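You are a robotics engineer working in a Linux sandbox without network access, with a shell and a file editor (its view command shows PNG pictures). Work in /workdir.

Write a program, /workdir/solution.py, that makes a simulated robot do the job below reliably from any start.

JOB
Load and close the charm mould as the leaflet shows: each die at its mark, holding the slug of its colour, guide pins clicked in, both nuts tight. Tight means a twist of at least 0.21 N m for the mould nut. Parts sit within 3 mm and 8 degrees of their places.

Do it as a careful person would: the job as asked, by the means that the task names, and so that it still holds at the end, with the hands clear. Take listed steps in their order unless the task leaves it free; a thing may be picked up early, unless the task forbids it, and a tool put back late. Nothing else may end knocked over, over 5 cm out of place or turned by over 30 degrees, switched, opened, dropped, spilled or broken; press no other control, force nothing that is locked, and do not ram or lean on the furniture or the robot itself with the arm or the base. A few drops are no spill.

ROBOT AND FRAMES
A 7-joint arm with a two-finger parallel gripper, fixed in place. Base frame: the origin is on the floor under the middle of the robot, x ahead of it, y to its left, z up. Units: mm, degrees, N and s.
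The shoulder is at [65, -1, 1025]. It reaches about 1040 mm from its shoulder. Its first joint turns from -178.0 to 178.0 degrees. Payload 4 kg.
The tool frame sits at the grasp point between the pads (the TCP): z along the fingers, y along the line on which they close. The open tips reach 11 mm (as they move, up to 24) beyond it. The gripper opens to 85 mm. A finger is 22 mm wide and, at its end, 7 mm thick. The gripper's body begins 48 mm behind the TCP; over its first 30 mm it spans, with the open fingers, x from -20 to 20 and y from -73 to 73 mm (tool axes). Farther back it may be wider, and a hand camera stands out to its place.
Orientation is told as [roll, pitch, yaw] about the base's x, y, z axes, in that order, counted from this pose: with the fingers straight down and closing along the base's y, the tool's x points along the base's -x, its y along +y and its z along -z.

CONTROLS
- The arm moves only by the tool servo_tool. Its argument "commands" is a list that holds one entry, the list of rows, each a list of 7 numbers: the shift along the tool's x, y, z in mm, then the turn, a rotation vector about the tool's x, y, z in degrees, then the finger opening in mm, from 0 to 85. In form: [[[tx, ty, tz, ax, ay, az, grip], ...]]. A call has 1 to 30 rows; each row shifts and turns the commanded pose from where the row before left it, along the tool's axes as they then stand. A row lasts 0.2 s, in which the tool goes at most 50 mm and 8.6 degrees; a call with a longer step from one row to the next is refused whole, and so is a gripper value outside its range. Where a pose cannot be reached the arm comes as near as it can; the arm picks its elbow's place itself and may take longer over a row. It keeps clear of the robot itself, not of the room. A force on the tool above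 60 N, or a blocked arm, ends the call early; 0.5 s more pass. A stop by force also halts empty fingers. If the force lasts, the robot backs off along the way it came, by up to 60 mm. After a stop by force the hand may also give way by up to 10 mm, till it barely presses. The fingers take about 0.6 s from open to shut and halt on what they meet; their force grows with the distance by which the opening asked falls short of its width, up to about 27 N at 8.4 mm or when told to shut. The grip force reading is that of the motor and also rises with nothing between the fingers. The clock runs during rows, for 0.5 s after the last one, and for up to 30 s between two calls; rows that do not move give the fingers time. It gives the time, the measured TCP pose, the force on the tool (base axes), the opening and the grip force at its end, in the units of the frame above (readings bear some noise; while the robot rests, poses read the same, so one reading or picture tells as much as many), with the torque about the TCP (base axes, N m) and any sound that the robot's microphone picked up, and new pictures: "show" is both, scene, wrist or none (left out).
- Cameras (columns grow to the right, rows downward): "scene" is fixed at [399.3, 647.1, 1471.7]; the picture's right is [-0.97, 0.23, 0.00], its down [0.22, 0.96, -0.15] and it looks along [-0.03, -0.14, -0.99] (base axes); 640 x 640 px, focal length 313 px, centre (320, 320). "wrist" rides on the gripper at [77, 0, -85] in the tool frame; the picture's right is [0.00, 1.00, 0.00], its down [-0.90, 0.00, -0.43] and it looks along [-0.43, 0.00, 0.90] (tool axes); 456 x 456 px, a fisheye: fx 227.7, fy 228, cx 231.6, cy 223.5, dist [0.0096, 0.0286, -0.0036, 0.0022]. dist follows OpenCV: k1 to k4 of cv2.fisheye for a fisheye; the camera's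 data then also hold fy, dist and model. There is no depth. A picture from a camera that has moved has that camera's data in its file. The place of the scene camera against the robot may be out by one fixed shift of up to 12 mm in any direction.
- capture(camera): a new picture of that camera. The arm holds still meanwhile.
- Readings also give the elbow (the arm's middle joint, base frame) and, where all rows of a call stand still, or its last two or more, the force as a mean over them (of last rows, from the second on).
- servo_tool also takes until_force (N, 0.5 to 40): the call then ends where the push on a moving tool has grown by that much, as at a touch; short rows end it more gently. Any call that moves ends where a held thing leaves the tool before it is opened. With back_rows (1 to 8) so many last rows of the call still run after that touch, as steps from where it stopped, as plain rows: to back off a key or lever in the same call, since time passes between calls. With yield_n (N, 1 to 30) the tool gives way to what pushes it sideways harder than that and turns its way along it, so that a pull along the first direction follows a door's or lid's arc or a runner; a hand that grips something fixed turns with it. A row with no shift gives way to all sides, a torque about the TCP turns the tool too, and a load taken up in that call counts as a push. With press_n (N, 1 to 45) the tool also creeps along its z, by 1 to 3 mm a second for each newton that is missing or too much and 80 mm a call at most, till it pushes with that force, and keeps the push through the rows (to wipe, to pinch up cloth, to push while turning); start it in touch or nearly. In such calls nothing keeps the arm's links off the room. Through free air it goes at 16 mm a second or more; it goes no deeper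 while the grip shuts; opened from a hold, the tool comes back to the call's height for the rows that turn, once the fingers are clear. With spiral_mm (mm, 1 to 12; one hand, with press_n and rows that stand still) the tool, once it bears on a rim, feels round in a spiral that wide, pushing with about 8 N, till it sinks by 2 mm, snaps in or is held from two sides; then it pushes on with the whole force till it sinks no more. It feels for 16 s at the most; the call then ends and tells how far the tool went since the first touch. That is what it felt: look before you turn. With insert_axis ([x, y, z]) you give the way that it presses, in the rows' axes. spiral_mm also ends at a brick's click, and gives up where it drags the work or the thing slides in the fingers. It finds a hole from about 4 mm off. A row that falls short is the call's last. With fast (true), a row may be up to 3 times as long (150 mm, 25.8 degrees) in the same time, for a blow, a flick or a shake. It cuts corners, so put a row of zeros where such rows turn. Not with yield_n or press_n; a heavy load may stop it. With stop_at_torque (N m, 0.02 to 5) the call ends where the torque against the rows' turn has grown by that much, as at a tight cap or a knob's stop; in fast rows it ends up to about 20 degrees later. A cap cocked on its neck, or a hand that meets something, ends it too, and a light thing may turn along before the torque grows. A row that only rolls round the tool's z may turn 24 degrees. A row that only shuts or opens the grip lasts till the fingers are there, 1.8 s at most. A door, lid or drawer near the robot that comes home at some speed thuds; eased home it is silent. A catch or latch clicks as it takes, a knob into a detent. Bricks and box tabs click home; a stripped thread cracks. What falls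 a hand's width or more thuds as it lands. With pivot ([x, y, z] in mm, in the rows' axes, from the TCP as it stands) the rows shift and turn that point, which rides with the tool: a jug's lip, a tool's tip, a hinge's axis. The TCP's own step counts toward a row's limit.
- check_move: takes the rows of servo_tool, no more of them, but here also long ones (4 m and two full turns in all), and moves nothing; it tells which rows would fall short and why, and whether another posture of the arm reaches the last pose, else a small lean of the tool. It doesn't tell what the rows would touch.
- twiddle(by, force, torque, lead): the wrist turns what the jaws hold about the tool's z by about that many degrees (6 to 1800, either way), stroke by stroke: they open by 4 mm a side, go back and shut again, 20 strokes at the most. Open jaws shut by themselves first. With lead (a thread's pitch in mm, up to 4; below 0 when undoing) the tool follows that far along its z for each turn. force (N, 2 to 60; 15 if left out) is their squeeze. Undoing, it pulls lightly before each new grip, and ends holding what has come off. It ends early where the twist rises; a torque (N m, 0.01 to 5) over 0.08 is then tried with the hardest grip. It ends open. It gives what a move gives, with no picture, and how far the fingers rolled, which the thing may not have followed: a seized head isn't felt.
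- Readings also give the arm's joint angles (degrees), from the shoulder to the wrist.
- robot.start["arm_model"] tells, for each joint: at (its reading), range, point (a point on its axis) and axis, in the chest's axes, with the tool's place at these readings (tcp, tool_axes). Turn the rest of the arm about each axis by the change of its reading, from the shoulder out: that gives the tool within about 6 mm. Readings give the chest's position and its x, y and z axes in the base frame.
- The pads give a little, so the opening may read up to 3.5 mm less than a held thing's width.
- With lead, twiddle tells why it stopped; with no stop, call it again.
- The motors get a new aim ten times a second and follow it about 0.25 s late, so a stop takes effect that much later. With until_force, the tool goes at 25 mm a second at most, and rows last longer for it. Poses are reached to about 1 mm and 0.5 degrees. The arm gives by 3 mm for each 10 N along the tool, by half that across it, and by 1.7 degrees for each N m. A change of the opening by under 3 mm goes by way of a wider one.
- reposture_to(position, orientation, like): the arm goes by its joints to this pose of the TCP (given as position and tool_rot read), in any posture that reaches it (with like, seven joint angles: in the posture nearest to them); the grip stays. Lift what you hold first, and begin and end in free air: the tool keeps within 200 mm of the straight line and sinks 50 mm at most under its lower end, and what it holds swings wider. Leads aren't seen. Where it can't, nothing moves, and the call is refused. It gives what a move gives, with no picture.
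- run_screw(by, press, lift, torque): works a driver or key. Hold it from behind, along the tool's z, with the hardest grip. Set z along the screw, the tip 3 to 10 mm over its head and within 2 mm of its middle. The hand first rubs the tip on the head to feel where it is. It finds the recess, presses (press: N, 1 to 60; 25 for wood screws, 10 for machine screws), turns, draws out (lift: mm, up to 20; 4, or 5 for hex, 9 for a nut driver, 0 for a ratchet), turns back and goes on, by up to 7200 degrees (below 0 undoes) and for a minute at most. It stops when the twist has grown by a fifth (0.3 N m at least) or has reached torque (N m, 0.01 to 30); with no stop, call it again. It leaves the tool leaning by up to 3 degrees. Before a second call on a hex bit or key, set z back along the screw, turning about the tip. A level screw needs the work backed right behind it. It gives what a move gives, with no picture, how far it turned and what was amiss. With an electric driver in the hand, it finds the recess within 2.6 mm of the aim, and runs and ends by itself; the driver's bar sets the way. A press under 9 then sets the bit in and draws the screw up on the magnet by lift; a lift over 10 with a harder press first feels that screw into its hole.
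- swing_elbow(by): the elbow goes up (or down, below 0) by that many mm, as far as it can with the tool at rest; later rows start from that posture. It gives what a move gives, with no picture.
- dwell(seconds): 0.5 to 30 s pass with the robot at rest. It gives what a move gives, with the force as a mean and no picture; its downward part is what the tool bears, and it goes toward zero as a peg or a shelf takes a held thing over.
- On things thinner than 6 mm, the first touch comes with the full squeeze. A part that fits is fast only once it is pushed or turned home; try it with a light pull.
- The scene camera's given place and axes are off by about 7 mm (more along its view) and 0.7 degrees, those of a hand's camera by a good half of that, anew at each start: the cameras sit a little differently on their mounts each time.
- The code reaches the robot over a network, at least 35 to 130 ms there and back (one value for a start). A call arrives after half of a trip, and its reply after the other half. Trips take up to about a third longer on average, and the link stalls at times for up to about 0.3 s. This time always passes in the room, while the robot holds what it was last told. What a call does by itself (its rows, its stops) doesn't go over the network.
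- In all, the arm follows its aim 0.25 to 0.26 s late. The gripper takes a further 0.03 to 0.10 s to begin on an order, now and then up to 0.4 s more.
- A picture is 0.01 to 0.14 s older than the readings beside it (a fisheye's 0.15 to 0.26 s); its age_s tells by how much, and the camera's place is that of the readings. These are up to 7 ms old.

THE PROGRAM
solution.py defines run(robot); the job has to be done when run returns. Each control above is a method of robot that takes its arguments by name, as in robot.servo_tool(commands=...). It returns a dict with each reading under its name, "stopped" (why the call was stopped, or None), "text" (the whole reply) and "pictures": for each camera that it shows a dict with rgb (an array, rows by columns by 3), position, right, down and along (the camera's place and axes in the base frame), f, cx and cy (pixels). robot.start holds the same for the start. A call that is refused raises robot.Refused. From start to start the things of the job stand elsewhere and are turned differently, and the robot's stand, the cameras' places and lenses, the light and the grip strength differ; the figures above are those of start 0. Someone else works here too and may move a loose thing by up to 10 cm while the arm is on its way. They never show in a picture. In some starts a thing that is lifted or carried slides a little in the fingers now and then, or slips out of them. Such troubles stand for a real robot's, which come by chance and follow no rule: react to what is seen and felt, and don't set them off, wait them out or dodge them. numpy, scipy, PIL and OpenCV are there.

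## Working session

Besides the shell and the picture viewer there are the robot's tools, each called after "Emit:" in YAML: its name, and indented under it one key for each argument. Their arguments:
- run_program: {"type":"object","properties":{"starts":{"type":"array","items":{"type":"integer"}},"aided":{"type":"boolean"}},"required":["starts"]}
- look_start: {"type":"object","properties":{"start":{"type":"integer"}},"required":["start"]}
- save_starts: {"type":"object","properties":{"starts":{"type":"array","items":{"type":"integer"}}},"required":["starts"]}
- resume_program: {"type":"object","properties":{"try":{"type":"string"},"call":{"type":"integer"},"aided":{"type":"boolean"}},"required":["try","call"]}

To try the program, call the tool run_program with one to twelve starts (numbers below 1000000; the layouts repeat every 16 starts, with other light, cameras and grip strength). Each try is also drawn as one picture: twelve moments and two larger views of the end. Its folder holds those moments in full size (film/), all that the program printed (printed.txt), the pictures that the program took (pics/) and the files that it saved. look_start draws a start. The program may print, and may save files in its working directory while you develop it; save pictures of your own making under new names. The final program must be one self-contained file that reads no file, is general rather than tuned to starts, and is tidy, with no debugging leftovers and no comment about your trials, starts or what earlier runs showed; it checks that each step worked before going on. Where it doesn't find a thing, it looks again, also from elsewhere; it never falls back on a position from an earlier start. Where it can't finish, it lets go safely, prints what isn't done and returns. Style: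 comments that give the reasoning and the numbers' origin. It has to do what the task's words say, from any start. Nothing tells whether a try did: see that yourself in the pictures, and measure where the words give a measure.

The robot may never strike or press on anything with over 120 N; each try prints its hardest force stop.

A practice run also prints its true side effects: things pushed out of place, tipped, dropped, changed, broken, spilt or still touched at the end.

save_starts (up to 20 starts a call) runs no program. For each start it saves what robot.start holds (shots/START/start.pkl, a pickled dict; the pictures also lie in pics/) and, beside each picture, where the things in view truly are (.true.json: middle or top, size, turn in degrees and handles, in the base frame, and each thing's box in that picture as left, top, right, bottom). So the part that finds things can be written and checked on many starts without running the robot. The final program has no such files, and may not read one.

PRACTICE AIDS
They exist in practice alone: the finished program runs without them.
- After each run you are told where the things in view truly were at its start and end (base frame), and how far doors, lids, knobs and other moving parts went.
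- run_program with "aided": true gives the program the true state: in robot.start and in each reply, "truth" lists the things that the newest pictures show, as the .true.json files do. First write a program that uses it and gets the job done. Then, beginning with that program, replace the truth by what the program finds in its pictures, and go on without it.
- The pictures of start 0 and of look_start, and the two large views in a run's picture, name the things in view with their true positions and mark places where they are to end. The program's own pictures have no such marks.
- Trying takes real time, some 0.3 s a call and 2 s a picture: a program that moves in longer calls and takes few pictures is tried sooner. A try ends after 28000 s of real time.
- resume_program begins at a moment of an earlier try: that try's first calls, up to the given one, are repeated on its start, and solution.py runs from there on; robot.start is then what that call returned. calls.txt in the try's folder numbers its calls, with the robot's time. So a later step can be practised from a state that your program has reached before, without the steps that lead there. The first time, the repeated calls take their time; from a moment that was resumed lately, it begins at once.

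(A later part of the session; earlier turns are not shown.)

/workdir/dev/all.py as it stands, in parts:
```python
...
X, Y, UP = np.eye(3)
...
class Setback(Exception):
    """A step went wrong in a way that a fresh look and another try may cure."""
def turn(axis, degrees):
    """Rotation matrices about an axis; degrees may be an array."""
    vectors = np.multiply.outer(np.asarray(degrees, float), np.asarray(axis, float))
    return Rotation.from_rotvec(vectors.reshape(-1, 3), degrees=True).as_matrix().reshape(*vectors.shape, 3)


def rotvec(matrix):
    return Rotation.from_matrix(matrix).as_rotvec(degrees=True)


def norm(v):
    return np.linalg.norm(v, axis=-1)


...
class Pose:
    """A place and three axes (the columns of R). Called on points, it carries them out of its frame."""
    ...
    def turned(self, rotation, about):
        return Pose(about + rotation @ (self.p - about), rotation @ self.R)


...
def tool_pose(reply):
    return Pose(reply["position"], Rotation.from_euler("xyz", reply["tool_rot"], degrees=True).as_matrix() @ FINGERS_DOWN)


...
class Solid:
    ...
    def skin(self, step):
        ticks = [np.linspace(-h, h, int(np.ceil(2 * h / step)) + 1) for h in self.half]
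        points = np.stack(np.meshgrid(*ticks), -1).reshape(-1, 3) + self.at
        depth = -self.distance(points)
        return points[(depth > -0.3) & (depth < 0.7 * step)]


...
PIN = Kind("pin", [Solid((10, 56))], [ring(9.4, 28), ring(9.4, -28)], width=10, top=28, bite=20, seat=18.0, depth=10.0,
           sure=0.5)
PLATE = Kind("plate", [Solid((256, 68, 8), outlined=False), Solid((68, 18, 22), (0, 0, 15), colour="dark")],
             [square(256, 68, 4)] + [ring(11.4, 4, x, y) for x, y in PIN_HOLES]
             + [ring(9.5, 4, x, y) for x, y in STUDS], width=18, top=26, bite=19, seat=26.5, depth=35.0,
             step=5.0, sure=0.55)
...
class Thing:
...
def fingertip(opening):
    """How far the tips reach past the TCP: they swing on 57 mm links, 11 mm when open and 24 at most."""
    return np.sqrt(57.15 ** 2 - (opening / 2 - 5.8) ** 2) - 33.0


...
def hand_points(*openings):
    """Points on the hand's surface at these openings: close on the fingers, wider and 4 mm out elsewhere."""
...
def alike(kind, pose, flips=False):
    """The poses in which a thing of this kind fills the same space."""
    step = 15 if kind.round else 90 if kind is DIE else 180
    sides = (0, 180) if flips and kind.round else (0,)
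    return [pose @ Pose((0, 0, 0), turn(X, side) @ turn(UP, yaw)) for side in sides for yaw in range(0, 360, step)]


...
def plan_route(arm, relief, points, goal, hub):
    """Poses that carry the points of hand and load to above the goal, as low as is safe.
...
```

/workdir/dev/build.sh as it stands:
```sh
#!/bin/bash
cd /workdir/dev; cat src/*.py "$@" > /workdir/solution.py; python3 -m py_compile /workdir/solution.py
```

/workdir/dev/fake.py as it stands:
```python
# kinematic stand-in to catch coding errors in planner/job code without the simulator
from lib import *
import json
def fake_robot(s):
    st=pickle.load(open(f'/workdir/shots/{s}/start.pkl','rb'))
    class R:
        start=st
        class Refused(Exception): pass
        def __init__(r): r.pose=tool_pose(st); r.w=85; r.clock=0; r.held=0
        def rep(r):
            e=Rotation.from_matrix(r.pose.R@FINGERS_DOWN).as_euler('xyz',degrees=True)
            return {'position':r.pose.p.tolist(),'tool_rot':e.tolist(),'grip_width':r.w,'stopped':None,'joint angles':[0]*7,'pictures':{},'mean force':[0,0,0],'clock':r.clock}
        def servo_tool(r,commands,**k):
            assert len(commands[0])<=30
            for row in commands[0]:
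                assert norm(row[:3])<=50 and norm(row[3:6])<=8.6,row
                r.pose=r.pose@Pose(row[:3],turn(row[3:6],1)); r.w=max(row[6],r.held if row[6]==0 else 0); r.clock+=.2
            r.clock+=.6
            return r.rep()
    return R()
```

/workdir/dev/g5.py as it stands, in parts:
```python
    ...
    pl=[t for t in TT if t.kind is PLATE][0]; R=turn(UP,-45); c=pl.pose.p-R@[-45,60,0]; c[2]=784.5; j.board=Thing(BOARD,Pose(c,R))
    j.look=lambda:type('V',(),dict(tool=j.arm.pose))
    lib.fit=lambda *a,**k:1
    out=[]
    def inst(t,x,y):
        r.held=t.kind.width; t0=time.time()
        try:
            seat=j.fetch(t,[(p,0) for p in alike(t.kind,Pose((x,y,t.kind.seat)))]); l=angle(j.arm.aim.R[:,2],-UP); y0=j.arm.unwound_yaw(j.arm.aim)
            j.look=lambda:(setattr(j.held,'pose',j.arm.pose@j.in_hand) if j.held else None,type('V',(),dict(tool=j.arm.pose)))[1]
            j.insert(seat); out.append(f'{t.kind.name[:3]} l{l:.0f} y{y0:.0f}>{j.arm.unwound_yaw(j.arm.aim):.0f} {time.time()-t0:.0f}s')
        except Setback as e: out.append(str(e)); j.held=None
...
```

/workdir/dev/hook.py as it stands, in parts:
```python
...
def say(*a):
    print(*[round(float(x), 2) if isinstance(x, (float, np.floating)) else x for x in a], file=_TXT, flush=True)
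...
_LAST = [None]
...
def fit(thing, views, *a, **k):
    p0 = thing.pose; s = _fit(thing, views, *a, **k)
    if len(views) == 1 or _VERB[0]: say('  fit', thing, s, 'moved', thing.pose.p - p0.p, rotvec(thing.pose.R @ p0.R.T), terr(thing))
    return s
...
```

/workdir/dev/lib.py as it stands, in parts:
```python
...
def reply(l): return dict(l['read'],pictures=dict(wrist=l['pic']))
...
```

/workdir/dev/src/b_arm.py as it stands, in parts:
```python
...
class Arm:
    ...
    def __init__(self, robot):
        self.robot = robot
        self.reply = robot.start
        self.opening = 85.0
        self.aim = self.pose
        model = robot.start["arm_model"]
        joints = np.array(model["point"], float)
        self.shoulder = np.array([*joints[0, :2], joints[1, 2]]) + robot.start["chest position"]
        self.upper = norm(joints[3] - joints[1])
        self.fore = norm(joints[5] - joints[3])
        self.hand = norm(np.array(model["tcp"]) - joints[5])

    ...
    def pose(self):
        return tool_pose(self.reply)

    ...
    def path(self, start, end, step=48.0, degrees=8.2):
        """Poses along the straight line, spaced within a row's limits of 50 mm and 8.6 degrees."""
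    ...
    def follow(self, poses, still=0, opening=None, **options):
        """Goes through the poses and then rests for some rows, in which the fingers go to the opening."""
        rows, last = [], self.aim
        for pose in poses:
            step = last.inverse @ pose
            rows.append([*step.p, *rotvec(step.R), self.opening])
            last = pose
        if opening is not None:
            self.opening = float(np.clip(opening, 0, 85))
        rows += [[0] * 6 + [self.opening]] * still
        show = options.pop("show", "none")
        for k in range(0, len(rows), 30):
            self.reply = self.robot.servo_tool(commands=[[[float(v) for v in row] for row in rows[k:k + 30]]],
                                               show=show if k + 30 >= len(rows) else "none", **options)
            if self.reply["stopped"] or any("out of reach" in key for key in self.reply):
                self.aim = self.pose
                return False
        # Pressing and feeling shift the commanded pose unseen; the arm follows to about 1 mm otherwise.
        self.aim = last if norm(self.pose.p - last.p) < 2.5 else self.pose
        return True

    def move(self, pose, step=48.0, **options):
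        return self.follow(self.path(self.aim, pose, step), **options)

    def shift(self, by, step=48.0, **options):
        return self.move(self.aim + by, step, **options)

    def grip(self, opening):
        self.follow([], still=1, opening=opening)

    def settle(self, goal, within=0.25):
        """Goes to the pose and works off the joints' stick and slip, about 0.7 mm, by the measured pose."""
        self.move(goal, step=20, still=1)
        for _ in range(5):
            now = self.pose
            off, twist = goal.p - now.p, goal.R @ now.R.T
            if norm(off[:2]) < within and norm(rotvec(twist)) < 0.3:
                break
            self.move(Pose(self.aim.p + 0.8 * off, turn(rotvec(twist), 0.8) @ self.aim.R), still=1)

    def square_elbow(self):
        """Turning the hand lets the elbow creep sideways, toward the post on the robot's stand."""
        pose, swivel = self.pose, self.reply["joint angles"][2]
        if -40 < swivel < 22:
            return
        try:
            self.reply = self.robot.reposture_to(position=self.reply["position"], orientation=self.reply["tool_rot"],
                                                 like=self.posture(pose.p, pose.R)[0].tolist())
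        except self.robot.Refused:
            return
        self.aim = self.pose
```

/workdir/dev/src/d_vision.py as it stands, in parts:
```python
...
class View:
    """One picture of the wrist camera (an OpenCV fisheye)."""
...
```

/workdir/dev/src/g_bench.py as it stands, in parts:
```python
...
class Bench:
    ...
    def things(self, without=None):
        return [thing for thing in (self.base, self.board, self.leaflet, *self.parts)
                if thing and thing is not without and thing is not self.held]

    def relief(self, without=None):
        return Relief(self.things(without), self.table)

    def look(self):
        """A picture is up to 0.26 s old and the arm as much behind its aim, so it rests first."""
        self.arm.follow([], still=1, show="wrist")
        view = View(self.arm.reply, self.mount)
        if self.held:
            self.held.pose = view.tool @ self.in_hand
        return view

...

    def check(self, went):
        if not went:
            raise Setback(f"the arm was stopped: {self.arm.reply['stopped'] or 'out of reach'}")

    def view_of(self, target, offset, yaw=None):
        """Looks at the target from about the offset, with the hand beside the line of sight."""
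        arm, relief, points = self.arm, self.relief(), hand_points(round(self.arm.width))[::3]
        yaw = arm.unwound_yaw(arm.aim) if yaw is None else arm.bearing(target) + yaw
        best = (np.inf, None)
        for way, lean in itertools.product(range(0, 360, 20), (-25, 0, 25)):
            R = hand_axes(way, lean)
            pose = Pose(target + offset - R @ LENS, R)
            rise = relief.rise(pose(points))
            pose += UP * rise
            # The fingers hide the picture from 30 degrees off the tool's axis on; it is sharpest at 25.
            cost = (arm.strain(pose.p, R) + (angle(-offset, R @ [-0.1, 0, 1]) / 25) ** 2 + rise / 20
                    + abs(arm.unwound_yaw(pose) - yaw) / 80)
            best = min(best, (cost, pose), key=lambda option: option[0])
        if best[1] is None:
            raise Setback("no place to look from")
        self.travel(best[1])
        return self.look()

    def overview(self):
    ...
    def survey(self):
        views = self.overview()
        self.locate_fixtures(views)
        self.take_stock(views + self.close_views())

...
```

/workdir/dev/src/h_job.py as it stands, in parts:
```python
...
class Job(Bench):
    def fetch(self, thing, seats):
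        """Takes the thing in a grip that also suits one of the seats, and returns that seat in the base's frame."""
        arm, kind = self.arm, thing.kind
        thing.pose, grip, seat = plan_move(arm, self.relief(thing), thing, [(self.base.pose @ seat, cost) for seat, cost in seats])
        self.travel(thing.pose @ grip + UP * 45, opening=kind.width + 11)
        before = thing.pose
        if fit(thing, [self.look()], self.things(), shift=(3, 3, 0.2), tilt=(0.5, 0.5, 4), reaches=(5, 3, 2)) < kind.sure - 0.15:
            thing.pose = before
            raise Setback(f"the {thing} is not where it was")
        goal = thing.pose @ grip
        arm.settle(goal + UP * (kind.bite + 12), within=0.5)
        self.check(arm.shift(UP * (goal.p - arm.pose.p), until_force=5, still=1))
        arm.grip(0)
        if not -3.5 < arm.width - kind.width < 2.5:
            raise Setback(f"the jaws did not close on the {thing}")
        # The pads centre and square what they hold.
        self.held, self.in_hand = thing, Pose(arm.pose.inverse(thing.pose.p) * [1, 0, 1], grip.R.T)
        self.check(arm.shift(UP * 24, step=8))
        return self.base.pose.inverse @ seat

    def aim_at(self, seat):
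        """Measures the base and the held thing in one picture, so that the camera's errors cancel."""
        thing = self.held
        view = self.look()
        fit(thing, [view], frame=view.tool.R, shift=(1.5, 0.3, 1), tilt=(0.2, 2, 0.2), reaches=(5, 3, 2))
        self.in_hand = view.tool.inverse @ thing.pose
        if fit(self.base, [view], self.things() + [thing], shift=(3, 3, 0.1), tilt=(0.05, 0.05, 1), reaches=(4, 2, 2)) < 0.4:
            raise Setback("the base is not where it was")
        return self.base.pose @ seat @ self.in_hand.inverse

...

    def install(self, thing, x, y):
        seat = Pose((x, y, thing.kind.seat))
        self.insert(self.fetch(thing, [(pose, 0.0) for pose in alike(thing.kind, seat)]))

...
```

```bash
cd /workdir/dev; python3 - <<'E'
p='src/b_arm.py'; s=open(p).read()
a=s.index("    def settle("); b=s.index("    def square_elbow")
s=s[:a]+'''    def settle(self, goal):
        """Goes to the pose. The joints stick and slip by about 0.7 mm, so only a larger miss is worth mending."""
        went = self.move(goal, step=20, still=1)
        off = goal.p - self.pose.p
        return went and (norm(off[:2]) < 0.8 or self.shift(0.7 * off, still=1))

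    def press(self, newtons, down, poses=(), **options):
        """Pushes along the direction with a steady force, at rest or through the poses."""
        self.follow(poses, still=3, press_n=newtons, insert_axis=(down @ self.aim.R).tolist(), **options)
        self.aim = self.pose

'''+s[b:]
s=s.replace('''            if self.reply["stopped"] or any(''','''            self.heard += self.reply.get("heard", "")
            if self.reply["stopped"] or any(''').replace("        self.opening = 85.0\n","        self.opening, self.heard = 85.0, \"\"\n")
open(p,'w').write(s)

p='src/g_bench.py'; s=open(p).read()
a=s.index("    def look("); b=s.index("    def check(")
s=s[:a]+'''    def look(self, poses=()):
        """Goes through the poses and takes a picture, after a rest: it may be 0.26 s old, and the arm as late."""
        self.check(self.arm.follow(poses, still=2, show="wrist"))
        view = View(self.arm.reply, self.mount)
        if self.held:
            self.held.pose = view.tool @ self.in_hand
        return view

    def travel(self, goal, opening=None):
        """Goes up and across to the goal, or to as near above it as is roomy, and looks from there."""
        arm = self.arm
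        points = hand_points(round(arm.width), round(opening or arm.width))[::3]
        if self.held:
            points = np.vstack([points, self.in_hand(self.held.kind.skin[::5])])
        route = plan_route(arm, self.relief(), points, goal, self.board.pose.p)
        if route[0].p[2] > arm.aim.p[2] + 3:
            self.check(arm.move(route[0], step=25))
        arm.square_elbow()
        if opening is not None:
            arm.opening = opening
        return self.look([pose for a, b in zip([arm.aim] + route[1:], route[1:]) for pose in arm.path(a, b)])

'''+s[b:]
s=s.replace('''        self.travel(best[1])
        return self.look()
''','''        return self.travel(best[1])
''')
open(p,'w').write(s)

p='src/h_job.py'; s=open(p).read()
a=s.index("        self.travel(thing.pose @ grip + UP * 45"); b=s.index("        self.check(arm.shift(UP * (goal.p")
s=s[:a]+'''        view = self.travel(thing.pose @ grip + UP * 45, opening=kind.width + 11)
        before = thing.pose
        if fit(thing, [view], self.things(), shift=(3, 3, 0.2), tilt=(0.5, 0.5, 4), reaches=(5, 3, 2)) < kind.sure - 0.15:
            thing.pose = before
            raise Setback(f"the {thing} is not where it was")
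        goal = thing.pose @ grip
        self.check(arm.settle(goal + UP * (kind.bite + 8)))
'''+s[b:]
a=s.index("    def aim_at("); b=s.index("    def install(")
s=s[:a]+'''    def aim_at(self, seat, view):
        """Measures the base and the held thing in one picture, so that the camera's errors cancel."""
        thing = self.held
        steady, slid = Thing(thing.kind, thing.pose, thing.colour), Thing(thing.kind, thing.pose, thing.colour)
        fit(steady, [view], frame=view.tool.R, shift=(1, 0.3, 0.7), tilt=(0.2, 0.3, 0.3), reaches=(4, 3, 2))
        fit(slid, [view], frame=view.tool.R, shift=(5, 0.3, 5), tilt=(0.2, 10, 0.3), reaches=(9, 6, 3, 2))
        thing.pose = (slid if slid.score > steady.score + 0.08 else steady).pose
        self.in_hand = view.tool.inverse @ thing.pose
        if fit(self.base, [view], self.things() + [thing], shift=(3, 3, 0.1), tilt=(0.05, 0.05, 1), reaches=(4, 2, 2)) < 0.4:
            raise Setback("the base is not where it was")
        return self.base.pose @ seat @ self.in_hand.inverse

    def bring(self, seat):
        """Holds the thing just over its seat, and returns the tool's pose for it to sit there."""
        arm, kind = self.arm, self.held.kind
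        goal = self.base.pose @ seat @ self.in_hand.inverse
        if kind is PLATE:
            # The plate would hide the whole base, so the look is taken from beside it.
            aside = self.base.pose.R[:, 1] * np.sign(self.base.pose.R[:, 1] @ (self.board.pose.p - goal.p))
            goal = self.aim_at(seat, self.travel(goal + UP * (kind.depth + 15) + aside * 105))
            self.check(arm.move(goal + UP * (kind.depth + 15), step=20))
        else:
            goal = self.aim_at(seat, self.travel(goal + UP * (kind.depth + 12)))
            if arm.aim.p[2] > goal.p[2] + kind.depth + 20:
                goal = self.aim_at(seat, self.look(arm.path(arm.aim, goal + UP * (kind.depth + 10), step=20)))
        self.check(arm.settle(goal + UP * (kind.depth + 3)))
        return goal

    def wiggle(self, down, radius, degrees):
        arm, start = self.arm, self.arm.aim
        phase = np.linspace(0, 1, 27)
        poses = [(start + radius * np.sqrt(s) * (turn(UP, 1080 * s) @ X)).turned(turn(UP, degrees * np.sin(10 * np.pi * s)), start.p)
                 for s in phase[:-1]] + [start]
        arm.press(2.5, down, poses)

    def insert(self, seat):
        arm, thing = self.arm, self.held
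        kind = thing.kind
        goal, down = self.bring(seat), -self.base.pose.R[:, 2]
        arm.heard = ""

        def short():
            return (goal.p - arm.pose.p) @ down

        arm.shift(down * (short() + 3), step=4, until_force=3.5)
        if kind is PLATE:
            for radius in (1.2, 2, 3, 2, 3, 2):
                if short() > 2:
                    self.wiggle(down, radius, 0.8)
        else:
            if short() > 0.5 * kind.depth:
                arm.press(4, down)
            if short() > 0.7 * kind.depth:
                arm.press(6, down, spiral_mm=4)
        if kind is PIN:
            arm.shift(down * (short() + 10), step=2, until_force=16, still=1)
        elif short() > 2:
            arm.shift(down * (short() + 4), step=2, until_force=8)
        self.short = short()
        arm.grip(kind.width + 7)
        self.held, thing.pose = None, self.base.pose @ seat
        view = self.look(arm.path(arm.aim, arm.aim + UP * (kind.bite + 30), step=15))
        if kind is PIN and "snap" not in arm.heard:
            arm.grip(0)
            top = thing.pose([0, 0, PIN.top])
            arm.settle(Pose(top + UP * 12 - arm.aim.R[:, 2] * fingertip(0), arm.aim.R))
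            arm.shift(down * 22, step=3, until_force=22, still=1)
            view = self.look(arm.path(arm.aim, arm.aim + UP * 35, step=15))
        fit(self.base, [view], self.things(), shift=(3, 3, 0.1), tilt=(0.05, 0.05, 1), reaches=(4, 2, 2))
        thing.pose = self.base.pose @ seat
        fit(thing, [view], self.things(), shift=(0.5, 0.5, 3), tilt=(3, 3, 3), reaches=(4, 3, 2))
        self.off = (self.base.pose @ seat).inverse @ thing.pose
        thing.pose = self.base.pose @ seat

'''+s[b:]
open(p,'w').write(s)
E
cat > hook2.py <<'E'
_work = Job.work
def work(self):
    if round(self.arm.pose.p[0]) not in EXP: return _work(self)
    self.survey(); arm = self.arm; rng = np.random.default_rng(round(arm.pose.p[0]))
    plate = [t for t in self.parts if t.kind is PLATE][0]
    seat = self.fetch(plate, [(p, 0.) for p in alike(PLATE, Pose((0, 0, PLATE.seat)))])
    goal = self.bring(seat); down = -UP; short = lambda: (arm.pose.p - goal.p)[2]
    for k in range(14):
        off = rng.normal(0, 0.8, 3) * [1, 1, 0]; dy = rng.normal(0, 0.3)
        arm.settle((goal + off + UP * 39).turned(turn(UP, dy), goal.p))
        arm.shift(down * 14, step=4, until_force=3.5); res = [short()]; t0 = arm.reply['clock']
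        if short() > 30:
            if k % 2:
                arm.press(4, down, spiral_mm=3); res.append(short())
            else:
                for radius in (1.2, 2, 3):
                    if short() > 30: self.wiggle(down, radius, 0.8); res.append(short())
        t1 = arm.reply['clock']; d = arm.pose.p - goal.p; tq = arm.reply['ft_torque']; dyaw = rotvec(arm.pose.R @ goal.R.T)[2]
        arm.follow([], still=1, show='wrist'); T = [t for t in _LAST[0] if 'plate' in t['name'] or 'base' in t['name']]
        say('TRIAL', k, 'spiral' if k % 2 else 'wiggle', off[:2], dy, np.array(res), t1 - t0, 'end', d[:2], dyaw, tq, [(t['centre'], t['tilt']) for t in T])
        arm.shift(UP * (42 - short()), step=8)
        if max(t['tilt'] for t in T) > 2 or k % 4 == 3: goal = self.bring(seat)
Job.work = work
EXP = (143, 56, 268)
E
./build.sh hook.py hook1.py hook2.py; python3 g5.py 0 2>&1 | tail -3
```

```text
    return self.look([pose for a, b in zip([arm.aim] + route[1:], route[1:]) for pose in arm.path(a, b)])
           ~~~~~~~~~^^^^^^^^^^^^^^^^^^^^^^^^^^^^^^^^^^^^^^^^^^^^^^^^^^^^^^^^^^^^^^^^^^^^^^^^^^^^^^^^^^^^^
TypeError: <lambda>() takes 0 positional arguments but 1 was given
```

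```bash
cd /workdir/dev; python3 - <<'E'
s=open('g5.py').read()
s=s.replace("    j.look=lambda:type('V',(),dict(tool=j.arm.pose))\n","    lib.View=lambda reply,m:type('V',(),dict(tool=tool_pose(reply)))\n")
s=s.replace("            j.look=lambda:(setattr(j.held,'pose',j.arm.pose@j.in_hand) if j.held else None,type('V',(),dict(tool=j.arm.pose)))[1]\n","")
open('g5.py','w').write(s)
E
python3 g5.py 0 2>&1 | tail -3
```

```text
0 284 die l12 y-135>-135 0s | die l12 y-151>-135 0s | die l0 y-157>-135 0s | die l0 y-135>-135 0s | slu l12 y-120>-120 1s | slu l12 y-120>-120 1s | slu l0 y-120>-120 1s | slu l0 y-120>-120 1s | pin l22 y-105>-105 1s | pin l0 y-90>-90 1s | pla l0 y-45>-135 0s | col l33 y-137>-255 1s | col l0 y-145>-150 2s | nut l22 y-90>-105 1s | nut l0 y-104>-105 1s | STROKE l40 112.00000000000001 | STROKE l0 192.0
```

Emit:
run_program:
  starts: [48,53,50,56,62,54]
  aided: true

```text
start 48: the program ran to its end; ended at 456 s after 215 calls; force stops 0; side effects: none; picture: runs/013_start48/film.png
truly, at the start (base frame, mm): mould base middle [327.0, 625.0, 822.0], turned -135.0 degrees; heart die middle [475.0, 318.0, 800.0], turned -45.0 degrees; plastic slug middle [457.0, 416.0, 796.0], turned -45.0 degrees; star die middle [286.0, 426.0, 791.0], turned 119.0 degrees; plastic slug middle [530.0, 342.0, 796.0], turned -45.0 degrees; flower die middle [463.0, 250.0, 791.0], turned -157.0 degrees; plastic slug middle [420.0, 453.0, 796.0], turned -45.0 degrees; butterfly die middle [430.0, 364.0, 800.0], turned -45.0 degrees; plastic slug middle [493.0, 379.0, 796.0], turned -45.0 degrees; pressure plate middle [555.0, 428.0, 814.0], turned -45.0 degrees; steel collar middle [431.0, 300.0, 785.0], turned 178.0 degrees; steel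 collar middle [527.0, 184.0, 785.0], turned 125.0 degrees; guide pin middle [696.0, 301.0, 817.0], turned -45.0 degrees; mould nut middle [567.0, 232.0, 794.0], turned -45.0 degrees; guide pin middle [658.0, 262.0, 817.0], turned -45.0 degrees; mould nut middle [614.0, 202.0, 794.0], turned -104.0 degrees
truly, at the end (base frame, mm): mould base middle [329.0, 624.0, 822.0], turned -136.0 degrees; pressure plate middle [329.0, 624.0, 844.0], turned -137.0 degrees; guide pin middle [421.0, 685.0, 825.0], turned -48.0 degrees; mould nut middle [398.0, 714.0, 861.0], turned -40.0 degrees; bottle top middle [320.0, 814.0, 791.0], turned -22.0 degrees; flower charm middle [540.0, 781.0, 817.0], turned -47.0 degrees; flower charm middle [532.0, 801.0, 816.0], turned -59.0 degrees; bottle top middle [345.0, 839.0, 791.0], turned 24.0 degrees; flower charm middle [556.0, 766.0, 816.0], turned -44.0 degrees; freeform charm middle [549.0, 771.0, 809.0], turned -45.0 degrees; freeform charm middle [538.0, 793.0, 809.0], turned -45.0 degrees; freeform charm middle [554.0, 799.0, 816.0], turned -36.0 degrees; bottle top middle [371.0, 865.0, 791.0], turned 70.0 degrees; heart charm middle [539.0, 824.0, 816.0], turned -45.0 degrees; steel cap dish middle [332.0, 853.0, 789.0], turned -45.0 degrees; butterfly charm middle [554.0, 787.0, 801.0], turned -45.0 degrees
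setback nut no clear way there
                                        ~~~~~^^^^^^
  File "solution.py", line 1179, in work
    self.tighten(nut)
    ~~~~~~~~~~~~^^^^^
  File "solution.py", line 1238, in g
    try: r = f(self, *a, **k)
             ~^^^^^^^^^^^^^^^
  File "solution.py", line 1138, in tighten
    self.travel(Pose(centre, turn(UP, yaws[0])) @ grip + UP * 30, opening=NUT.width + 8)
    ~~~~~~~~~~~^^^^^^^^^^^^^^^^^^^^^^^^^^^^^^^^^^^^^^^^^^^^^^^^^^^^^^^^^^^^^^^^^^^^^^^^^
  File "solution.py", line 924, in travel
    route = plan_route(arm, self.relief(), points, goal, self.board.pose.p)
  File "solution.py", line 874, in plan_route
    raise Setback("no clear way there")
<run_path>.Setback: no clear way there

start 53: the program ran to its end; ended at 1011 s after 446 calls; force stops 0; side effects: none; picture: runs/013_start53/film.png
truly, at the start (base frame, mm): mould base middle [127.0, 692.0, 822.0], turned -141.0 degrees; heart die middle [334.0, 389.0, 800.0], turned -45.0 degrees; plastic slug middle [315.0, 487.0, 796.0], turned -45.0 degrees; star die middle [205.0, 462.0, 797.0], turned 61.0 degrees; plastic slug middle [399.0, 386.0, 796.0], turned 138.0 degrees; flower die middle [379.0, 344.0, 800.0], turned -45.0 degrees; plastic slug middle [290.0, 526.0, 796.0], turned 146.0 degrees; butterfly die middle [267.0, 431.0, 800.0], turned 36.0 degrees; plastic slug middle [373.0, 448.0, 796.0], turned 96.0 degrees; pressure plate middle [413.0, 499.0, 814.0], turned -45.0 degrees; steel collar middle [283.0, 356.0, 785.0], turned 106.0 degrees; steel collar middle [325.0, 306.0, 785.0], turned 40.0 degrees; guide pin middle [555.0, 371.0, 817.0], turned -45.0 degrees; mould nut middle [426.0, 303.0, 794.0], turned -45.0 degrees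; guide pin middle [516.0, 333.0, 817.0], turned -45.0 degrees; mould nut middle [467.0, 262.0, 794.0], turned -45.0 degrees
truly, at the end (base frame, mm): mould base middle [129.0, 690.0, 822.0], turned -143.0 degrees; pressure plate middle [128.0, 691.0, 846.0], turned -143.0 degrees; steel collar middle [208.0, 771.0, 840.0], turned 173.0 degrees; guide pin middle [403.0, 775.0, 786.0], turned 4.0 degrees; mould nut middle [207.0, 771.0, 851.0], turned 167.0 degrees; guide pin middle [30.0, 640.0, 824.0], turned -38.0 degrees; mould nut middle [50.0, 608.0, 859.0], turned 72.0 degrees; bottle top middle [179.0, 885.0, 791.0], turned -22.0 degrees; leaflet middle [-116.0, 905.0, 913.0], turned -41.0 degrees; bottle top middle [152.0, 912.0, 791.0], turned -45.0 degrees; bottle top middle [204.0, 910.0, 791.0], turned 24.0 degrees; steel cap dish middle [191.0, 924.0, 789.0], turned -45.0 degrees; bottle top middle [177.0, 937.0, 791.0], turned 1.0 degrees; bottle top middle [229.0, 936.0, 791.0], turned 70.0 degrees; bottle top middle [203.0, 962.0, 791.0], turned 47.0 degrees; rose charm middle [424.0, 729.0, 785.0], turned -45.0 degrees

start 50: the program ran to its end; ended at 478 s after 229 calls; force stops 0; side effects: none; picture: runs/013_start50/film.png
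truly, at the start (base frame, mm): mould base middle [205.0, 693.0, 822.0], turned -136.0 degrees; heart die middle [440.0, 354.0, 800.0], turned -45.0 degrees; plastic slug middle [415.0, 466.0, 796.0], turned 139.0 degrees; star die middle [337.0, 452.0, 800.0], turned -57.0 degrees; plastic slug middle [496.0, 366.0, 796.0], turned -94.0 degrees; flower die middle [455.0, 253.0, 791.0], turned 35.0 degrees; plastic slug middle [384.0, 488.0, 796.0], turned -45.0 degrees; butterfly die middle [382.0, 421.0, 800.0], turned 141.0 degrees; plastic slug middle [458.0, 415.0, 796.0], turned -45.0 degrees; pressure plate middle [520.0, 463.0, 814.0], turned -45.0 degrees; steel collar middle [359.0, 333.0, 785.0], turned -162.0 degrees; steel collar middle [523.0, 206.0, 785.0], turned -16.0 degrees; guide pin middle [661.0, 336.0, 817.0], turned -45.0 degrees; mould nut middle [522.0, 289.0, 794.0], turned 0.0 degrees; guide pin middle [622.0, 297.0, 817.0], turned -45.0 degrees; mould nut middle [597.0, 243.0, 794.0], turned 155.0 degrees
truly, at the end (base frame, mm): mould base middle [205.0, 693.0, 822.0], turned -136.0 degrees; pressure plate middle [205.0, 694.0, 844.0], turned -136.0 degrees; steel collar middle [137.0, 604.0, 842.0], turned -159.0 degrees; guide pin middle [297.0, 754.0, 824.0], turned -47.0 degrees; mould nut middle [274.0, 783.0, 860.0], turned 106.0 degrees; guide pin middle [113.0, 633.0, 824.0], turned -41.0 degrees; mould nut middle [597.0, 243.0, 794.0], turned 155.0 degrees; bottle top middle [285.0, 849.0, 791.0], turned -22.0 degrees; bottle top middle [258.0, 876.0, 791.0], turned -45.0 degrees; bottle top middle [310.0, 875.0, 791.0], turned 24.0 degrees; steel cap dish middle [297.0, 888.0, 789.0], turned -45.0 degrees; bottle top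 middle [283.0, 902.0, 791.0], turned 1.0 degrees; bottle top middle [336.0, 900.0, 791.0], turned 70.0 degrees; bottle top middle [309.0, 927.0, 791.0], turned 47.0 degrees; plastic disc middle [343.0, 977.0, 787.0], turned -45.0 degrees; flower charm middle [496.0, 837.0, 816.0], turned -59.0 degrees
setback nut the arm was stopped: out of reach
~~~~~^^^^^^^^^^^^^^^^^^^
  File "solution.py", line 1110, in install
    self.insert(self.fetch(thing, [(pose, 0.0) for pose in alike(thing.kind, seat)]))
                ~~~~~~~~~~^^^^^^^^^^^^^^^^^^^^^^^^^^^^^^^^^^^^^^^^^^^^^^^^^^^^^^^^^^
  File "solution.py", line 1238, in g
    try: r = f(self, *a, **k)
             ~^^^^^^^^^^^^^^^
  File "solution.py", line 1018, in fetch
    view = self.travel(thing.pose @ grip + UP * 45, opening=kind.width + 11)
  File "solution.py", line 924, in travel
    route = plan_route(arm, self.relief(), points, goal, self.board.pose.p)
  File "solution.py", line 874, in plan_route
    raise Setback("no clear way there")
<run_path>.Setback: no clear way there

start 56: the program ran to its end; ended at 1486 s after 554 calls; force stops 0; side effects: none; picture: runs/013_start56/film.png
truly, at the start (base frame, mm): mould base middle [236.0, 516.0, 822.0], turned 44.0 degrees; heart die middle [447.0, 190.0, 800.0], turned 144.0 degrees; plastic slug middle [410.0, 318.0, 796.0], turned 116.0 degrees; star die middle [368.0, 299.0, 800.0], turned 33.0 degrees; plastic slug middle [492.0, 226.0, 796.0], turned 101.0 degrees; flower die middle [467.0, 127.0, 797.0], turned 68.0 degrees; plastic slug middle [385.0, 347.0, 796.0], turned -45.0 degrees; butterfly die middle [380.0, 182.0, 791.0], turned -46.0 degrees; plastic slug middle [458.0, 273.0, 796.0], turned -45.0 degrees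; pressure plate middle [520.0, 322.0, 814.0], turned -45.0 degrees; steel collar middle [283.0, 308.0, 785.0], turned -103.0 degrees; steel collar middle [499.0, 94.0, 785.0], turned 126.0 degrees; guide pin middle [661.0, 195.0, 817.0], turned -45.0 degrees; mould nut middle [532.0, 126.0, 794.0], turned -45.0 degrees; guide pin middle [622.0, 156.0, 817.0], turned -45.0 degrees; mould nut middle [542.0, 60.0, 791.0], turned -24.0 degrees
truly, at the end (base frame, mm): mould base middle [237.0, 516.0, 822.0], turned 44.0 degrees; pressure plate middle [236.0, 514.0, 848.0], turned -136.0 degrees; steel collar middle [168.0, 425.0, 840.0], turned 111.0 degrees; guide pin middle [145.0, 455.0, 824.0], turned -48.0 degrees; mould nut middle [305.0, 606.0, 862.0], turned -169.0 degrees; guide pin middle [328.0, 577.0, 824.0], turned -45.0 degrees; mould nut middle [168.0, 425.0, 851.0], turned -115.0 degrees; bottle top middle [285.0, 708.0, 791.0], turned -22.0 degrees; bottle top middle [310.0, 733.0, 791.0], turned 24.0 degrees; bottle top middle [258.0, 735.0, 791.0], turned -45.0 degrees; steel cap dish middle [297.0, 747.0, 789.0], turned -45.0 degrees; bottle top middle [336.0, 759.0, 791.0], turned 70.0 degrees; bottle top middle [283.0, 760.0, 791.0], turned 1.0 degrees; bottle top middle [309.0, 786.0, 791.0], turned 47.0 degrees; flower charm middle [505.0, 675.0, 817.0], turned -47.0 degrees; flower charm middle [496.0, 695.0, 816.0], turned -59.0 degrees

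start 62: the program ran to its end; ended at 1514 s after 566 calls; force stops 0; side effects: none; picture: runs/013_start62/film.png
truly, at the start (base frame, mm): mould base middle [236.0, 504.0, 822.0], turned -100.0 degrees; heart die middle [454.0, 233.0, 800.0], turned -120.0 degrees; plastic slug middle [398.0, 348.0, 796.0], turned -44.0 degrees; star die middle [314.0, 360.0, 800.0], turned 121.0 degrees; plastic slug middle [473.0, 276.0, 796.0], turned -44.0 degrees; flower die middle [412.0, 176.0, 791.0], turned -134.0 degrees; plastic slug middle [361.0, 384.0, 796.0], turned -44.0 degrees; butterfly die middle [356.0, 219.0, 791.0], turned 159.0 degrees; plastic slug middle [436.0, 312.0, 796.0], turned -44.0 degrees; pressure plate middle [496.0, 362.0, 814.0], turned -44.0 degrees; steel collar middle [545.0, 207.0, 794.0], turned 100.0 degrees; steel collar middle [585.0, 154.0, 794.0], turned -119.0 degrees; guide pin middle [640.0, 238.0, 817.0], turned -44.0 degrees; mould nut middle [512.0, 166.0, 794.0], turned -44.0 degrees; guide pin middle [602.0, 198.0, 817.0], turned -44.0 degrees; mould nut middle [470.0, 112.0, 785.0], turned 124.0 degrees
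truly, at the end (base frame, mm): mould base middle [232.0, 506.0, 822.0], turned -99.0 degrees; pressure plate middle [232.0, 506.0, 850.0], turned -99.0 degrees; steel collar middle [233.0, 620.0, 840.0], turned 62.0 degrees; steel collar middle [231.0, 393.0, 856.0], turned -76.0 degrees; guide pin middle [269.0, 609.0, 824.0], turned -54.0 degrees; mould nut middle [398.0, 489.0, 785.0], turned 56.0 degrees; guide pin middle [196.0, 402.0, 824.0], turned -26.0 degrees; mould nut middle [233.0, 619.0, 850.0], turned -158.0 degrees; mould parts board middle [487.0, 288.0, 791.0], turned -44.0 degrees; rose charm middle [495.0, 587.0, 785.0], turned -45.0 degrees; heart charm middle [523.0, 539.0, 785.0], turned -45.0 degrees; bottle top middle [249.0, 743.0, 791.0], turned -22.0 degrees; star charm middle [551.0, 582.0, 784.0], turned -45.0 degrees; bottle top middle [222.0, 770.0, 791.0], turned -45.0 degrees; bottle top middle [275.0, 769.0, 791.0], turned 24.0 degrees; flower charm middle [485.0, 695.0, 816.0], turned -44.0 degrees

start 54: the program ran to its end; ended at 394 s after 205 calls; force stops 0; side effects: none; picture: runs/013_start54/film.png
truly, at the start (base frame, mm): mould base middle [286.0, 619.0, 822.0], turned 11.0 degrees; heart die middle [358.0, 280.0, 791.0], turned -26.0 degrees; plastic slug middle [386.0, 416.0, 796.0], turned -45.0 degrees; star die middle [314.0, 409.0, 800.0], turned -45.0 degrees; plastic slug middle [459.0, 342.0, 796.0], turned -45.0 degrees; flower die middle [421.0, 236.0, 796.0], turned -24.0 degrees; plastic slug middle [331.0, 454.0, 796.0], turned 47.0 degrees; butterfly die middle [305.0, 340.0, 791.0], turned 47.0 degrees; plastic slug middle [423.0, 379.0, 796.0], turned -45.0 degrees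; pressure plate middle [484.0, 428.0, 814.0], turned -45.0 degrees; steel collar middle [575.0, 294.0, 794.0], turned 40.0 degrees; steel collar middle [634.0, 353.0, 789.0], turned 124.0 degrees; guide pin middle [626.0, 301.0, 817.0], turned -45.0 degrees; mould nut middle [496.0, 232.0, 794.0], turned -45.0 degrees; guide pin middle [587.0, 262.0, 817.0], turned -45.0 degrees; mould nut middle [484.0, 158.0, 785.0], turned -175.0 degrees
truly, at the end (base frame, mm): mould base middle [286.0, 620.0, 822.0], turned 11.0 degrees; pressure plate middle [285.0, 620.0, 844.0], turned 11.0 degrees; steel collar middle [634.0, 353.0, 789.0], turned 124.0 degrees; mould nut middle [496.0, 232.0, 794.0], turned -45.0 degrees; mould nut middle [484.0, 158.0, 785.0], turned -175.0 degrees; baking paper middle [722.0, 452.0, 782.0]; mould parts board middle [474.0, 354.0, 791.0], turned -45.0 degrees; baking paper middle [757.0, 457.0, 781.0]; baking paper middle [744.0, 471.0, 782.0]; baking paper middle [774.0, 472.0, 781.0]; marbled plastic slab middle [737.0, 511.0, 783.0], turned -45.0 degrees; baking paper middle [773.0, 479.0, 781.0]; baking paper middle [763.0, 509.0, 780.0]; baking paper middle [788.0, 485.0, 780.0]; silicone spatula middle [648.0, 609.0, 783.0], turned -46.0 degrees; steel beaker middle [903.0, 292.0, 815.0], turned -45.0 degrees
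setback yellow die the yellow die is not where it was
setback collar the collar is not where it was
, in work
    self.install(thing, *stud)
    ~~~~~~~~~~~~^^^^^^^^^^^^^^
  File "solution.py", line 1271, in install
    if c: thing.pose = c[0].pose; _install(self, thing, x, y)
                                  ~~~~~~~~^^^^^^^^^^^^^^^^^^^
  File "solution.py", line 1110, in install
    self.insert(self.fetch(thing, [(pose, 0.0) for pose in alike(thing.kind, seat)]))
                ~~~~~~~~~~^^^^^^^^^^^^^^^^^^^^^^^^^^^^^^^^^^^^^^^^^^^^^^^^^^^^^^^^^^
  File "solution.py", line 1238, in g
    try: r = f(self, *a, **k)
             ~^^^^^^^^^^^^^^^
  File "solution.py", line 1022, in fetch
    raise Setback(f"the {thing} is not where it was")
<run_path>.Setback: the collar is not where it was
```

```bash
cd /workdir/dev; cat > dg.py <<'E'
import sys,re,glob
# dg.py run 'regex of start line' [n-th ...]: compact section dump
f=glob.glob(f'/workdir/runs/{sys.argv[1]}*/dbg.txt')[0]; L=open(f).read().split('\n')
def sh(l):
    l=re.sub(r"'stopped in row (\d+)': .(the force on the tool changed|it sank|the torque against|[^,}]{0,40})[^}]*",lambda m:f'STOP{m[1]} {m[2][:38] if "force on" not in m[2] else "f"}',l)
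    l=l.replace("'the tool went since the first touch'",'went').replace("'","").replace('servo','').replace(', ',',')
    return re.sub(r' j3 \S+','',re.sub(r' +',' ',l))
if len(sys.argv)==2:
    for l in L:
        if l[:1] in '<>' and l and not l.startswith('> insert'): print(sh(re.sub(r'cpu \S+','',l)),end=' ' if l[0]=='>' or 'fetch' in l else '\n')
elif sys.argv[2].isdigit():
    on=False
    for l in L:
        m=re.match(r'\s+\[(\d+)\]',l)
        if m: on=int(sys.argv[2])<=int(m[1])<=int(sys.argv[3])
        if on: print(sh(l))
else:
    k=[i for i,l in enumerate(L) if l.startswith('>') and re.search(sys.argv[2],l)][int(sys.argv[3]) if len(sys.argv)>3 else 0]
    e=[i for i in range(k+1,len(L)) if L[i].startswith('< insert') or L[i].startswith('< tighten')]+[len(L)-1]
    for l in L[k:e[0]+1]: print(sh(l))
E
for s in 48 53 50 56 62 54; do echo == $s; python3 dg.py 013_start$s | sed -e 's/> fetch//; s/< fetch//; s/< insert//; s/call//; s/in_hand//' | cut -c1-120; done
```

```text
== 48
 red die  22   [-2.63 0. 25.5 ] lean 11  short 0.4 off [0.27 0.19 0.11] [-0.04 0.79 0.59]
 yellow die  35   [-2.99 -0. 26.3 ] lean 11  short 1.0 off [-0.11 -0.11 0.63] [0.91 0.1 0.22]
 blue die  49   [-0.08 -0. 23.48] lean 1  short 0.5 off [0.06 0.13 0.01] [-0.22 0.94 0.76]
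 green die  62   [ 1.52 0. 23.57] lean 2  short -0.6 off [ 0.43 0.53 -0.16] [-1.98 1.05 -0.2 ]
 red slug  78   [-6.51 -0. 25.04] lean 13  short 0.7 off [ 0.09 -0.16 2.84] [1.04 0.42 0.08]
 yellow slug  91   [-5.91 -0. 24.08] lean 12  short 1.2 off [ 0.03 -0.12 2.04] [ 0.56 0.19 -0.07]
 blue slug  104   [-0.2 -0. 23.81] lean 3  short 1.0 off [ 0.03 -0.04 1.78] [-0.15 0.19 0.1 ]
 green slug  116   [ 1.19 0. 22.71] lean 3  short 1.6 off [ 0. -0.12 0.89] [0.68 0.01 0.15]
 pin  129   [-9.71 -0. 32.73] lean 22  short -1.6 off [-0.02 -0.3 1.15] [-4.34 -1.03 0.08]
 pin  146   [ 0.46 0. 32. ] lean 1  short -1.3 off [-0.04 0.24 -0.65] [-0.24 -1. -0.04]
 plate  162   [-0.53 -0. 30.97] lean 0  short 0.9 off [-0.04 -0.26 0.63] [ 0.5 0.03 -0.29]
 collar  176   [ 4.84 0. 24.32] lean 34  short 0.9 off [ 0.26 -0.06 1.67] [ 0.63 1.9 -0.06]
 collar  187   [-0.19 -0. 21.3 ] lean 5  short 0.7 off [ 0.33 -0.48 1.01] [ 0.4 -1. -0.39]
 nut  202   [-5.39 0. 21.37] lean 17  short -4.5 off [ 0.14 0.3 -1.32] [-1.43 -0.08 -0.48]
 nut  214  SETBACK no clear way there > tighten nut call 217 > plan_strokes nut call 217 < plan_strokes [ 5.74 0. 21.15]
< tighten SETBACK no clear way there
== 53
 red die  21   [-3.32 -0. 26.21] lean 12  short 0.5 off [-0.04 0.1 -0.75] [0.62 0.15 0.37]
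 yellow die  36   [ 3.32 -0. 25.54] lean 8  short 0.7 off [ 0.04 -0.3 0.59] [ 0.08 -0.46 0.3 ]
 blue die  50   [ 0.85 0. 24.09] lean 1  short 0.4 off [ 0.05 0.37 -0.57] [-0.26 -0.41 -0.31]
 green die  63   [-0.11 0. 23.58] lean 1  short 0.3 off [ 0.19 0.34 -0.53] [0.3 0.29 0.38]
 red slug  77   [-6.03 -0. 24.97] lean 12  short 1.5 off [ 0.1 -0.13 2.95] [1.11 0.15 0.15]
 yellow slug  89   [-5.99 -0. 24.24] lean 13  short 0.1 off [ 0.16 -0.05 1.02] [0.99 0.25 0.1 ]
 blue slug  102   [ 0.35 -0. 23.56] lean 1  short -0.1 off [ 0.04 -0.66 1.73] [0.92 0.06 0.05]
 green slug  115   [-0.62 -0. 23.24] lean 1  short -2.2 off [ 0.05 -0.46 0.51] [ 0.63 -0.13 -0.15]
 pin  129   [-9.57 0. 33.28] lean 21  short 5.5 off [-0.02 0.14 0.01] [0.58 0.36 0.03]
 pin  149   [-0.77 -0. 32.16] lean 0  short -0.7 off [-0.08 0.09 -1.75] [ 0.31 -1.09 0.11]
 plate  164   [-3.86 -0. 32.95] lean 12  short 0.7 off [ 0.03 -0.23 -0.12] [0.01 0.21 0.26]
 collar  177   [-4.95 -0. 22.59] lean 18  short 1.5 off [0.69 0.01 0.94] [-0.3 -1.73 -0.14]
 collar  190   [-0.4 0. 20.46] lean 4  short -1.8 off [0.22 0.46 0.29] [-0.65 -0.68 -0.08]
 nut  204   [-4.57 0. 21.84] lean 25  short -1.9 off [ 0.93 0.13 -1.53] [-0.67 -1.23 0.23]
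 nut  217   [-0.19 -0. 19.71] lean 5  short -2.1 off [ 0.37 0.06 -0.97] [-1.14 0.97 -0.78]
> tighten nut  228 > plan_strokes nut call 228 < plan_strokes [ 8.74 0. 21.15] lean 40 [ -44.43 -156.43]
< tighten 
> tighten nut  340 > plan_strokes nut call 340 < plan_strokes [ 0. 0. 19.6] lean 0 [ -9.11 -201.11]
< tighten 
== 50
 red die  22   [-4.15 0. 27.49] lean 23  short 1.7 off [-0.09 0.28 -1.78] [-1.57 0.53 -0.55]
 yellow die  37   [-4.14 0. 25.84] lean 13  short 0.2 off [0.11 0.08 0.31] [ 1.17 -0.09 0.81]
 blue die  51   [ 0.03 -0. 23.79] lean 0  short 0.2 off [ 0.11 0.06 -0.65] [1.8 0.41 1.63]
 green die  66   [ 0.32 -0. 24.12] lean 1  short -0.1 off [ 0.34 -0.02 -1.31] [0.26 0.72 0.53]
 red slug  81   [-6.4 0. 25.58] lean 22  short 1.4 off [ 0.43 -0. 2.24] [-0.05 0.87 0.33]
 yellow slug  95   [-5.1 0. 24.61] lean 12  short 0.1 off [-0.08 -0.3 -0.45] [-0.07 -0.05 0.06]
 blue slug  109   [-5.98 -0. 24.5 ] lean 12  short 0.1 off [-0.1 -0.51 -1.07] [ 1.09 -0.28 -0.1 ]
 green slug  123   [-0.46 -0. 22.55] lean 1  short 1.0 off [0.02 0.26 1.31] [ 0.12 -0.03 0.12]
 pin  136   [-9.57 0. 34.18] lean 22  short -0.5 off [0.21 0.26 0.85] [1.87 2.29 0.03]
 pin  150   [-0.45 0. 32.06] lean 1  short -2.9 off [-0.06 0.44 -0.95] [-2.12 -0.21 0.06]
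 plate  171   [-4.45 0. 33.93] lean 12  short 1.0 off [0.98 0.18 1.8 ] [-0.41 -1.92 -0.44]
 collar  186   [ 3.67 0. 23.8 ] lean 28  short 1.0 off [0.15 0.59 0.67] [0.56 1.23 0.21]
 collar  200   [-0.06 0. 20.34] lean 4  short -3.2 off [ 0.25 -0.51 -0.3 ] [-0.04 -1.1 -0.16]
 nut  214   [-5.47 -0. 21.58] lean 18  SETBACK the arm was stopped: out of reach
 nut  231  SETBACK no clear way there 
== 56
 red die  21   [ 0.31 0. 24.93] lean 2  short -0.3 off [ 0.14 -0.05 -0.56] [-0.23 -0.26 0.11]
 yellow die  36   [-0.61 -0. 24.65] lean 0  short 0.6 off [-0.08 -0.13 0.67] [ 0.4 -0.4 -0.27]
 blue die  50   [-0.17 0. 24.91] lean 23  short 0.0 off [0.18 0.48 0.4 ] [-0.98 -0.26 -0.18]
 green die  63   [ 0.99 0. 25.72] lean 0  short -0.0 off [ 0.01 0.04 -0.51] [1. 0.53 0.85]
 red slug  79   [-0.53 -0. 22.6 ] lean 1  short 1.8 off [ 0.03 -0.36 3.29] [0.89 1.41 0.23]
 yellow slug  91   [ 0.58 -0. 22.85] lean 1  short -1.7 off [-0.06 -0.06 3.02] [-0.41 1.55 -0.35]
 blue slug  104   [ 1.1 0. 22.85] lean 0  short -0.3 off [ 0.07 -0.6 2.98] [0.27 0.99 0.26]
 green slug  118   [-0.07 0. 23.43] lean 3  short 2.5 off [ 0.11 -0.2 3.21] [0.11 1.34 0.2 ]
 pin  133   [ 0.29 0. 32.55] lean 1  short -2.2 off [-0.05 0.14 -0.58] [-0. -0.51 -0.08]
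 pin  149   [-1.67 0. 31.69] lean 1  short -0.7 off [ 0.03 0.2 -1.46] [-0.53 -0.2 -0.18]
 plate  165   [-1.08 0. 29.19] lean 1  short 0.8 off [ 1.58 0.47 -0.2 ] [-0.23 -0.38 -0.18]
 collar  181   [ 4.9 -0. 22.85] lean 15  short 1.9 off [ 0.29 -0.15 1.72] [-0.86 -0.41 0.23]
 collar  193   [-0.44 0. 21.14] lean 4  short -1.1 off [ 0.15 -0.4 -0.16] [ 0.12 -0.42 0.01]
 nut  208   [ 5.58 -0. 21.09] lean 19  short 0.2 off [0.37 0.16 0.51] [-0.44 1.25 0.26]
 nut  222   [-1.43 -0. 20.23] lean 7  short 1.3 off [0.37 0.26 0.28] [-0.7 2.29 0.01]
> tighten nut  235 > plan_strokes nut call 235 < plan_strokes [ 0. 0. 19.6] lean 0 [ -8.35 -200.35]
< tighten 
> tighten nut  311 > plan_strokes nut call 311 < plan_strokes [ 0. 0. 19.6] lean 0 [ -15.93 -207.93]
< tighten 
== 62
 red die  19   [ 1.39 0. 23.48] lean 0  short 0.4 off [0.15 0.46 0.11] [-1.51 0.2 -0.12]
 yellow die  37   [-0.52 -0. 24.2 ] lean 0  short 0.9 off [-0.18 0.16 0.79] [-0.79 -0.67 -0.16]
 blue die  50   [-0.3 -0. 24.45] lean 1  short 0.4 off [-0.05 -0.1 0.59] [0.45 0.97 0.85]
 green die  65   [ 0.74 0. 24.69] lean 1  short 0.5 off [0.06 0.06 0.4 ] [-0.06 -0.24 -0.18]
 red slug  77   [ 0.3 0. 22.37] lean 1  short -1.1 off [0.04 0.26 0.71] [-0.73 -0.01 -0. ]
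 yellow slug  92   [-0.38 -0. 23.35] lean 2  short 2.2 off [0.01 0.16 1.33] [ 0.24 0.03 -0.19]
 blue slug  105   [ 0.63 0. 23.91] lean 1  short -1.4 off [-0.02 -0.2 -0.09] [ 0.68 -0.07 -0.16]
 green slug  119   [-0.22 -0. 22.66] lean 2  short 1.5 off [ 0.05 -0.22 0.56] [0.84 0.05 0.04]
 pin  132   [ 0.47 0. 32.17] lean 1  short 0.2 off [ 0.01 -0.09 0.02] [-1.43 0.58 -0.01]
 pin  147   [-2.05 -0. 33.34] lean 1  short -6.0 off [ 0.04 -0.16 1.4 ] [0.11 0.7 0. ]
 plate  163   [ 0.44 -0. 30.13] lean 0  short 1.4 off [-0.07 0.55 0.18] [-0.21 0.18 -0.22]
 collar  184   [ 0.15 -0. 20.98] lean 3  short -0.2 off [ 0.16 -0.39 -0.18] [ 0.03 -0.39 0.09]
 collar  197   [-0.24 -0. 21.73] lean 3  short -1.9 off [-0.08 0.31 -0.66] [-0.24 -0.05 0.05]
 nut  211   [-0.05 0. 20.82] lean 4  short -3.4 off [ 0.02 0.28 -2.97] [-1.55 1.02 0.16]
 nut  222   [-0.78 -0. 20.19] lean 4  short 4.8 off [-0.09 -0.22 -1.58] [ 0.22 -0. -0.07]
> tighten nut  237 > plan_strokes nut call 237 < plan_strokes [ 0. 0. 19.6] lean 0 [ -9.98 -201.98]
< tighten 
> tighten nut  321 > plan_strokes nut call 321 < plan_strokes [ 0. 0. 19.6] lean 0 [ -17.96 -209.96]
< tighten 
== 54
 red die  22   [-0.49 -0. 24.85] lean 1  short 0.3 off [-0.11 0.29 0.12] [-1.38 0.37 -0.09]
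 yellow die  37  SETBACK the yellow die is not where it was > fetch yellow die call 41 < fetch  [-0.47 0. 25.09] lean 0 
 blue die  57   [ 0.65 -0. 25.06] lean 19  short 0.6 off [0.07 0.41 0.83] [-0.79 -1.91 -0.29]
 green die  73   [-0.41 -0. 23.72] lean 1  short 0.9 off [-0.09 -0.24 0.13] [ 0.4 -0.78 -0.15]
 red slug  86   [-0.48 -0. 22.26] lean 0  short -0.6 off [ 0.05 -0.4 0.98] [0.61 0.04 0.08]
 yellow slug  100   [-1.31 -0. 22.73] lean 2  short 1.3 off [-0.01 -0.2 -0.35] [ 0.7 0.01 -0.1 ]
 blue slug  114   [-0.02 0. 23.27] lean 2  short 1.5 off [0.07 0.15 0.87] [-0.21 0.05 -0.17]
 green slug  128   [-6.03 -0. 23.51] lean 10  short 1.8 off [ 0.1 -0.35 2.46] [0.96 0.07 0.07]
 pin  142   [-1.36 -0. 33.85] lean 1  short 0.4 off [ 0.1 -0.19 0.57] [-1.25 0.9 -0.07]
 pin  158   [-9.12 0. 34. ] lean 12  short 1.1 off [-0.01 0.31 -0.54] [-0.53 -0.03 0.2 ]
 plate  175   [ 1.14 0. 31.01] lean 0  short 0.6 off [ 0.62 -0.68 0.05] [-0.17 -0.41 0.06]
 collar  188   [-0.16 -0. 19.99] lean 2  short -0.8 off [-0.01 1.02 -0.07] [-0.15 0.01 -0.11]
 collar  202  SETBACK the collar is not where it was > fetch collar call 206 < fetch SETBACK the collar is not where it 
```

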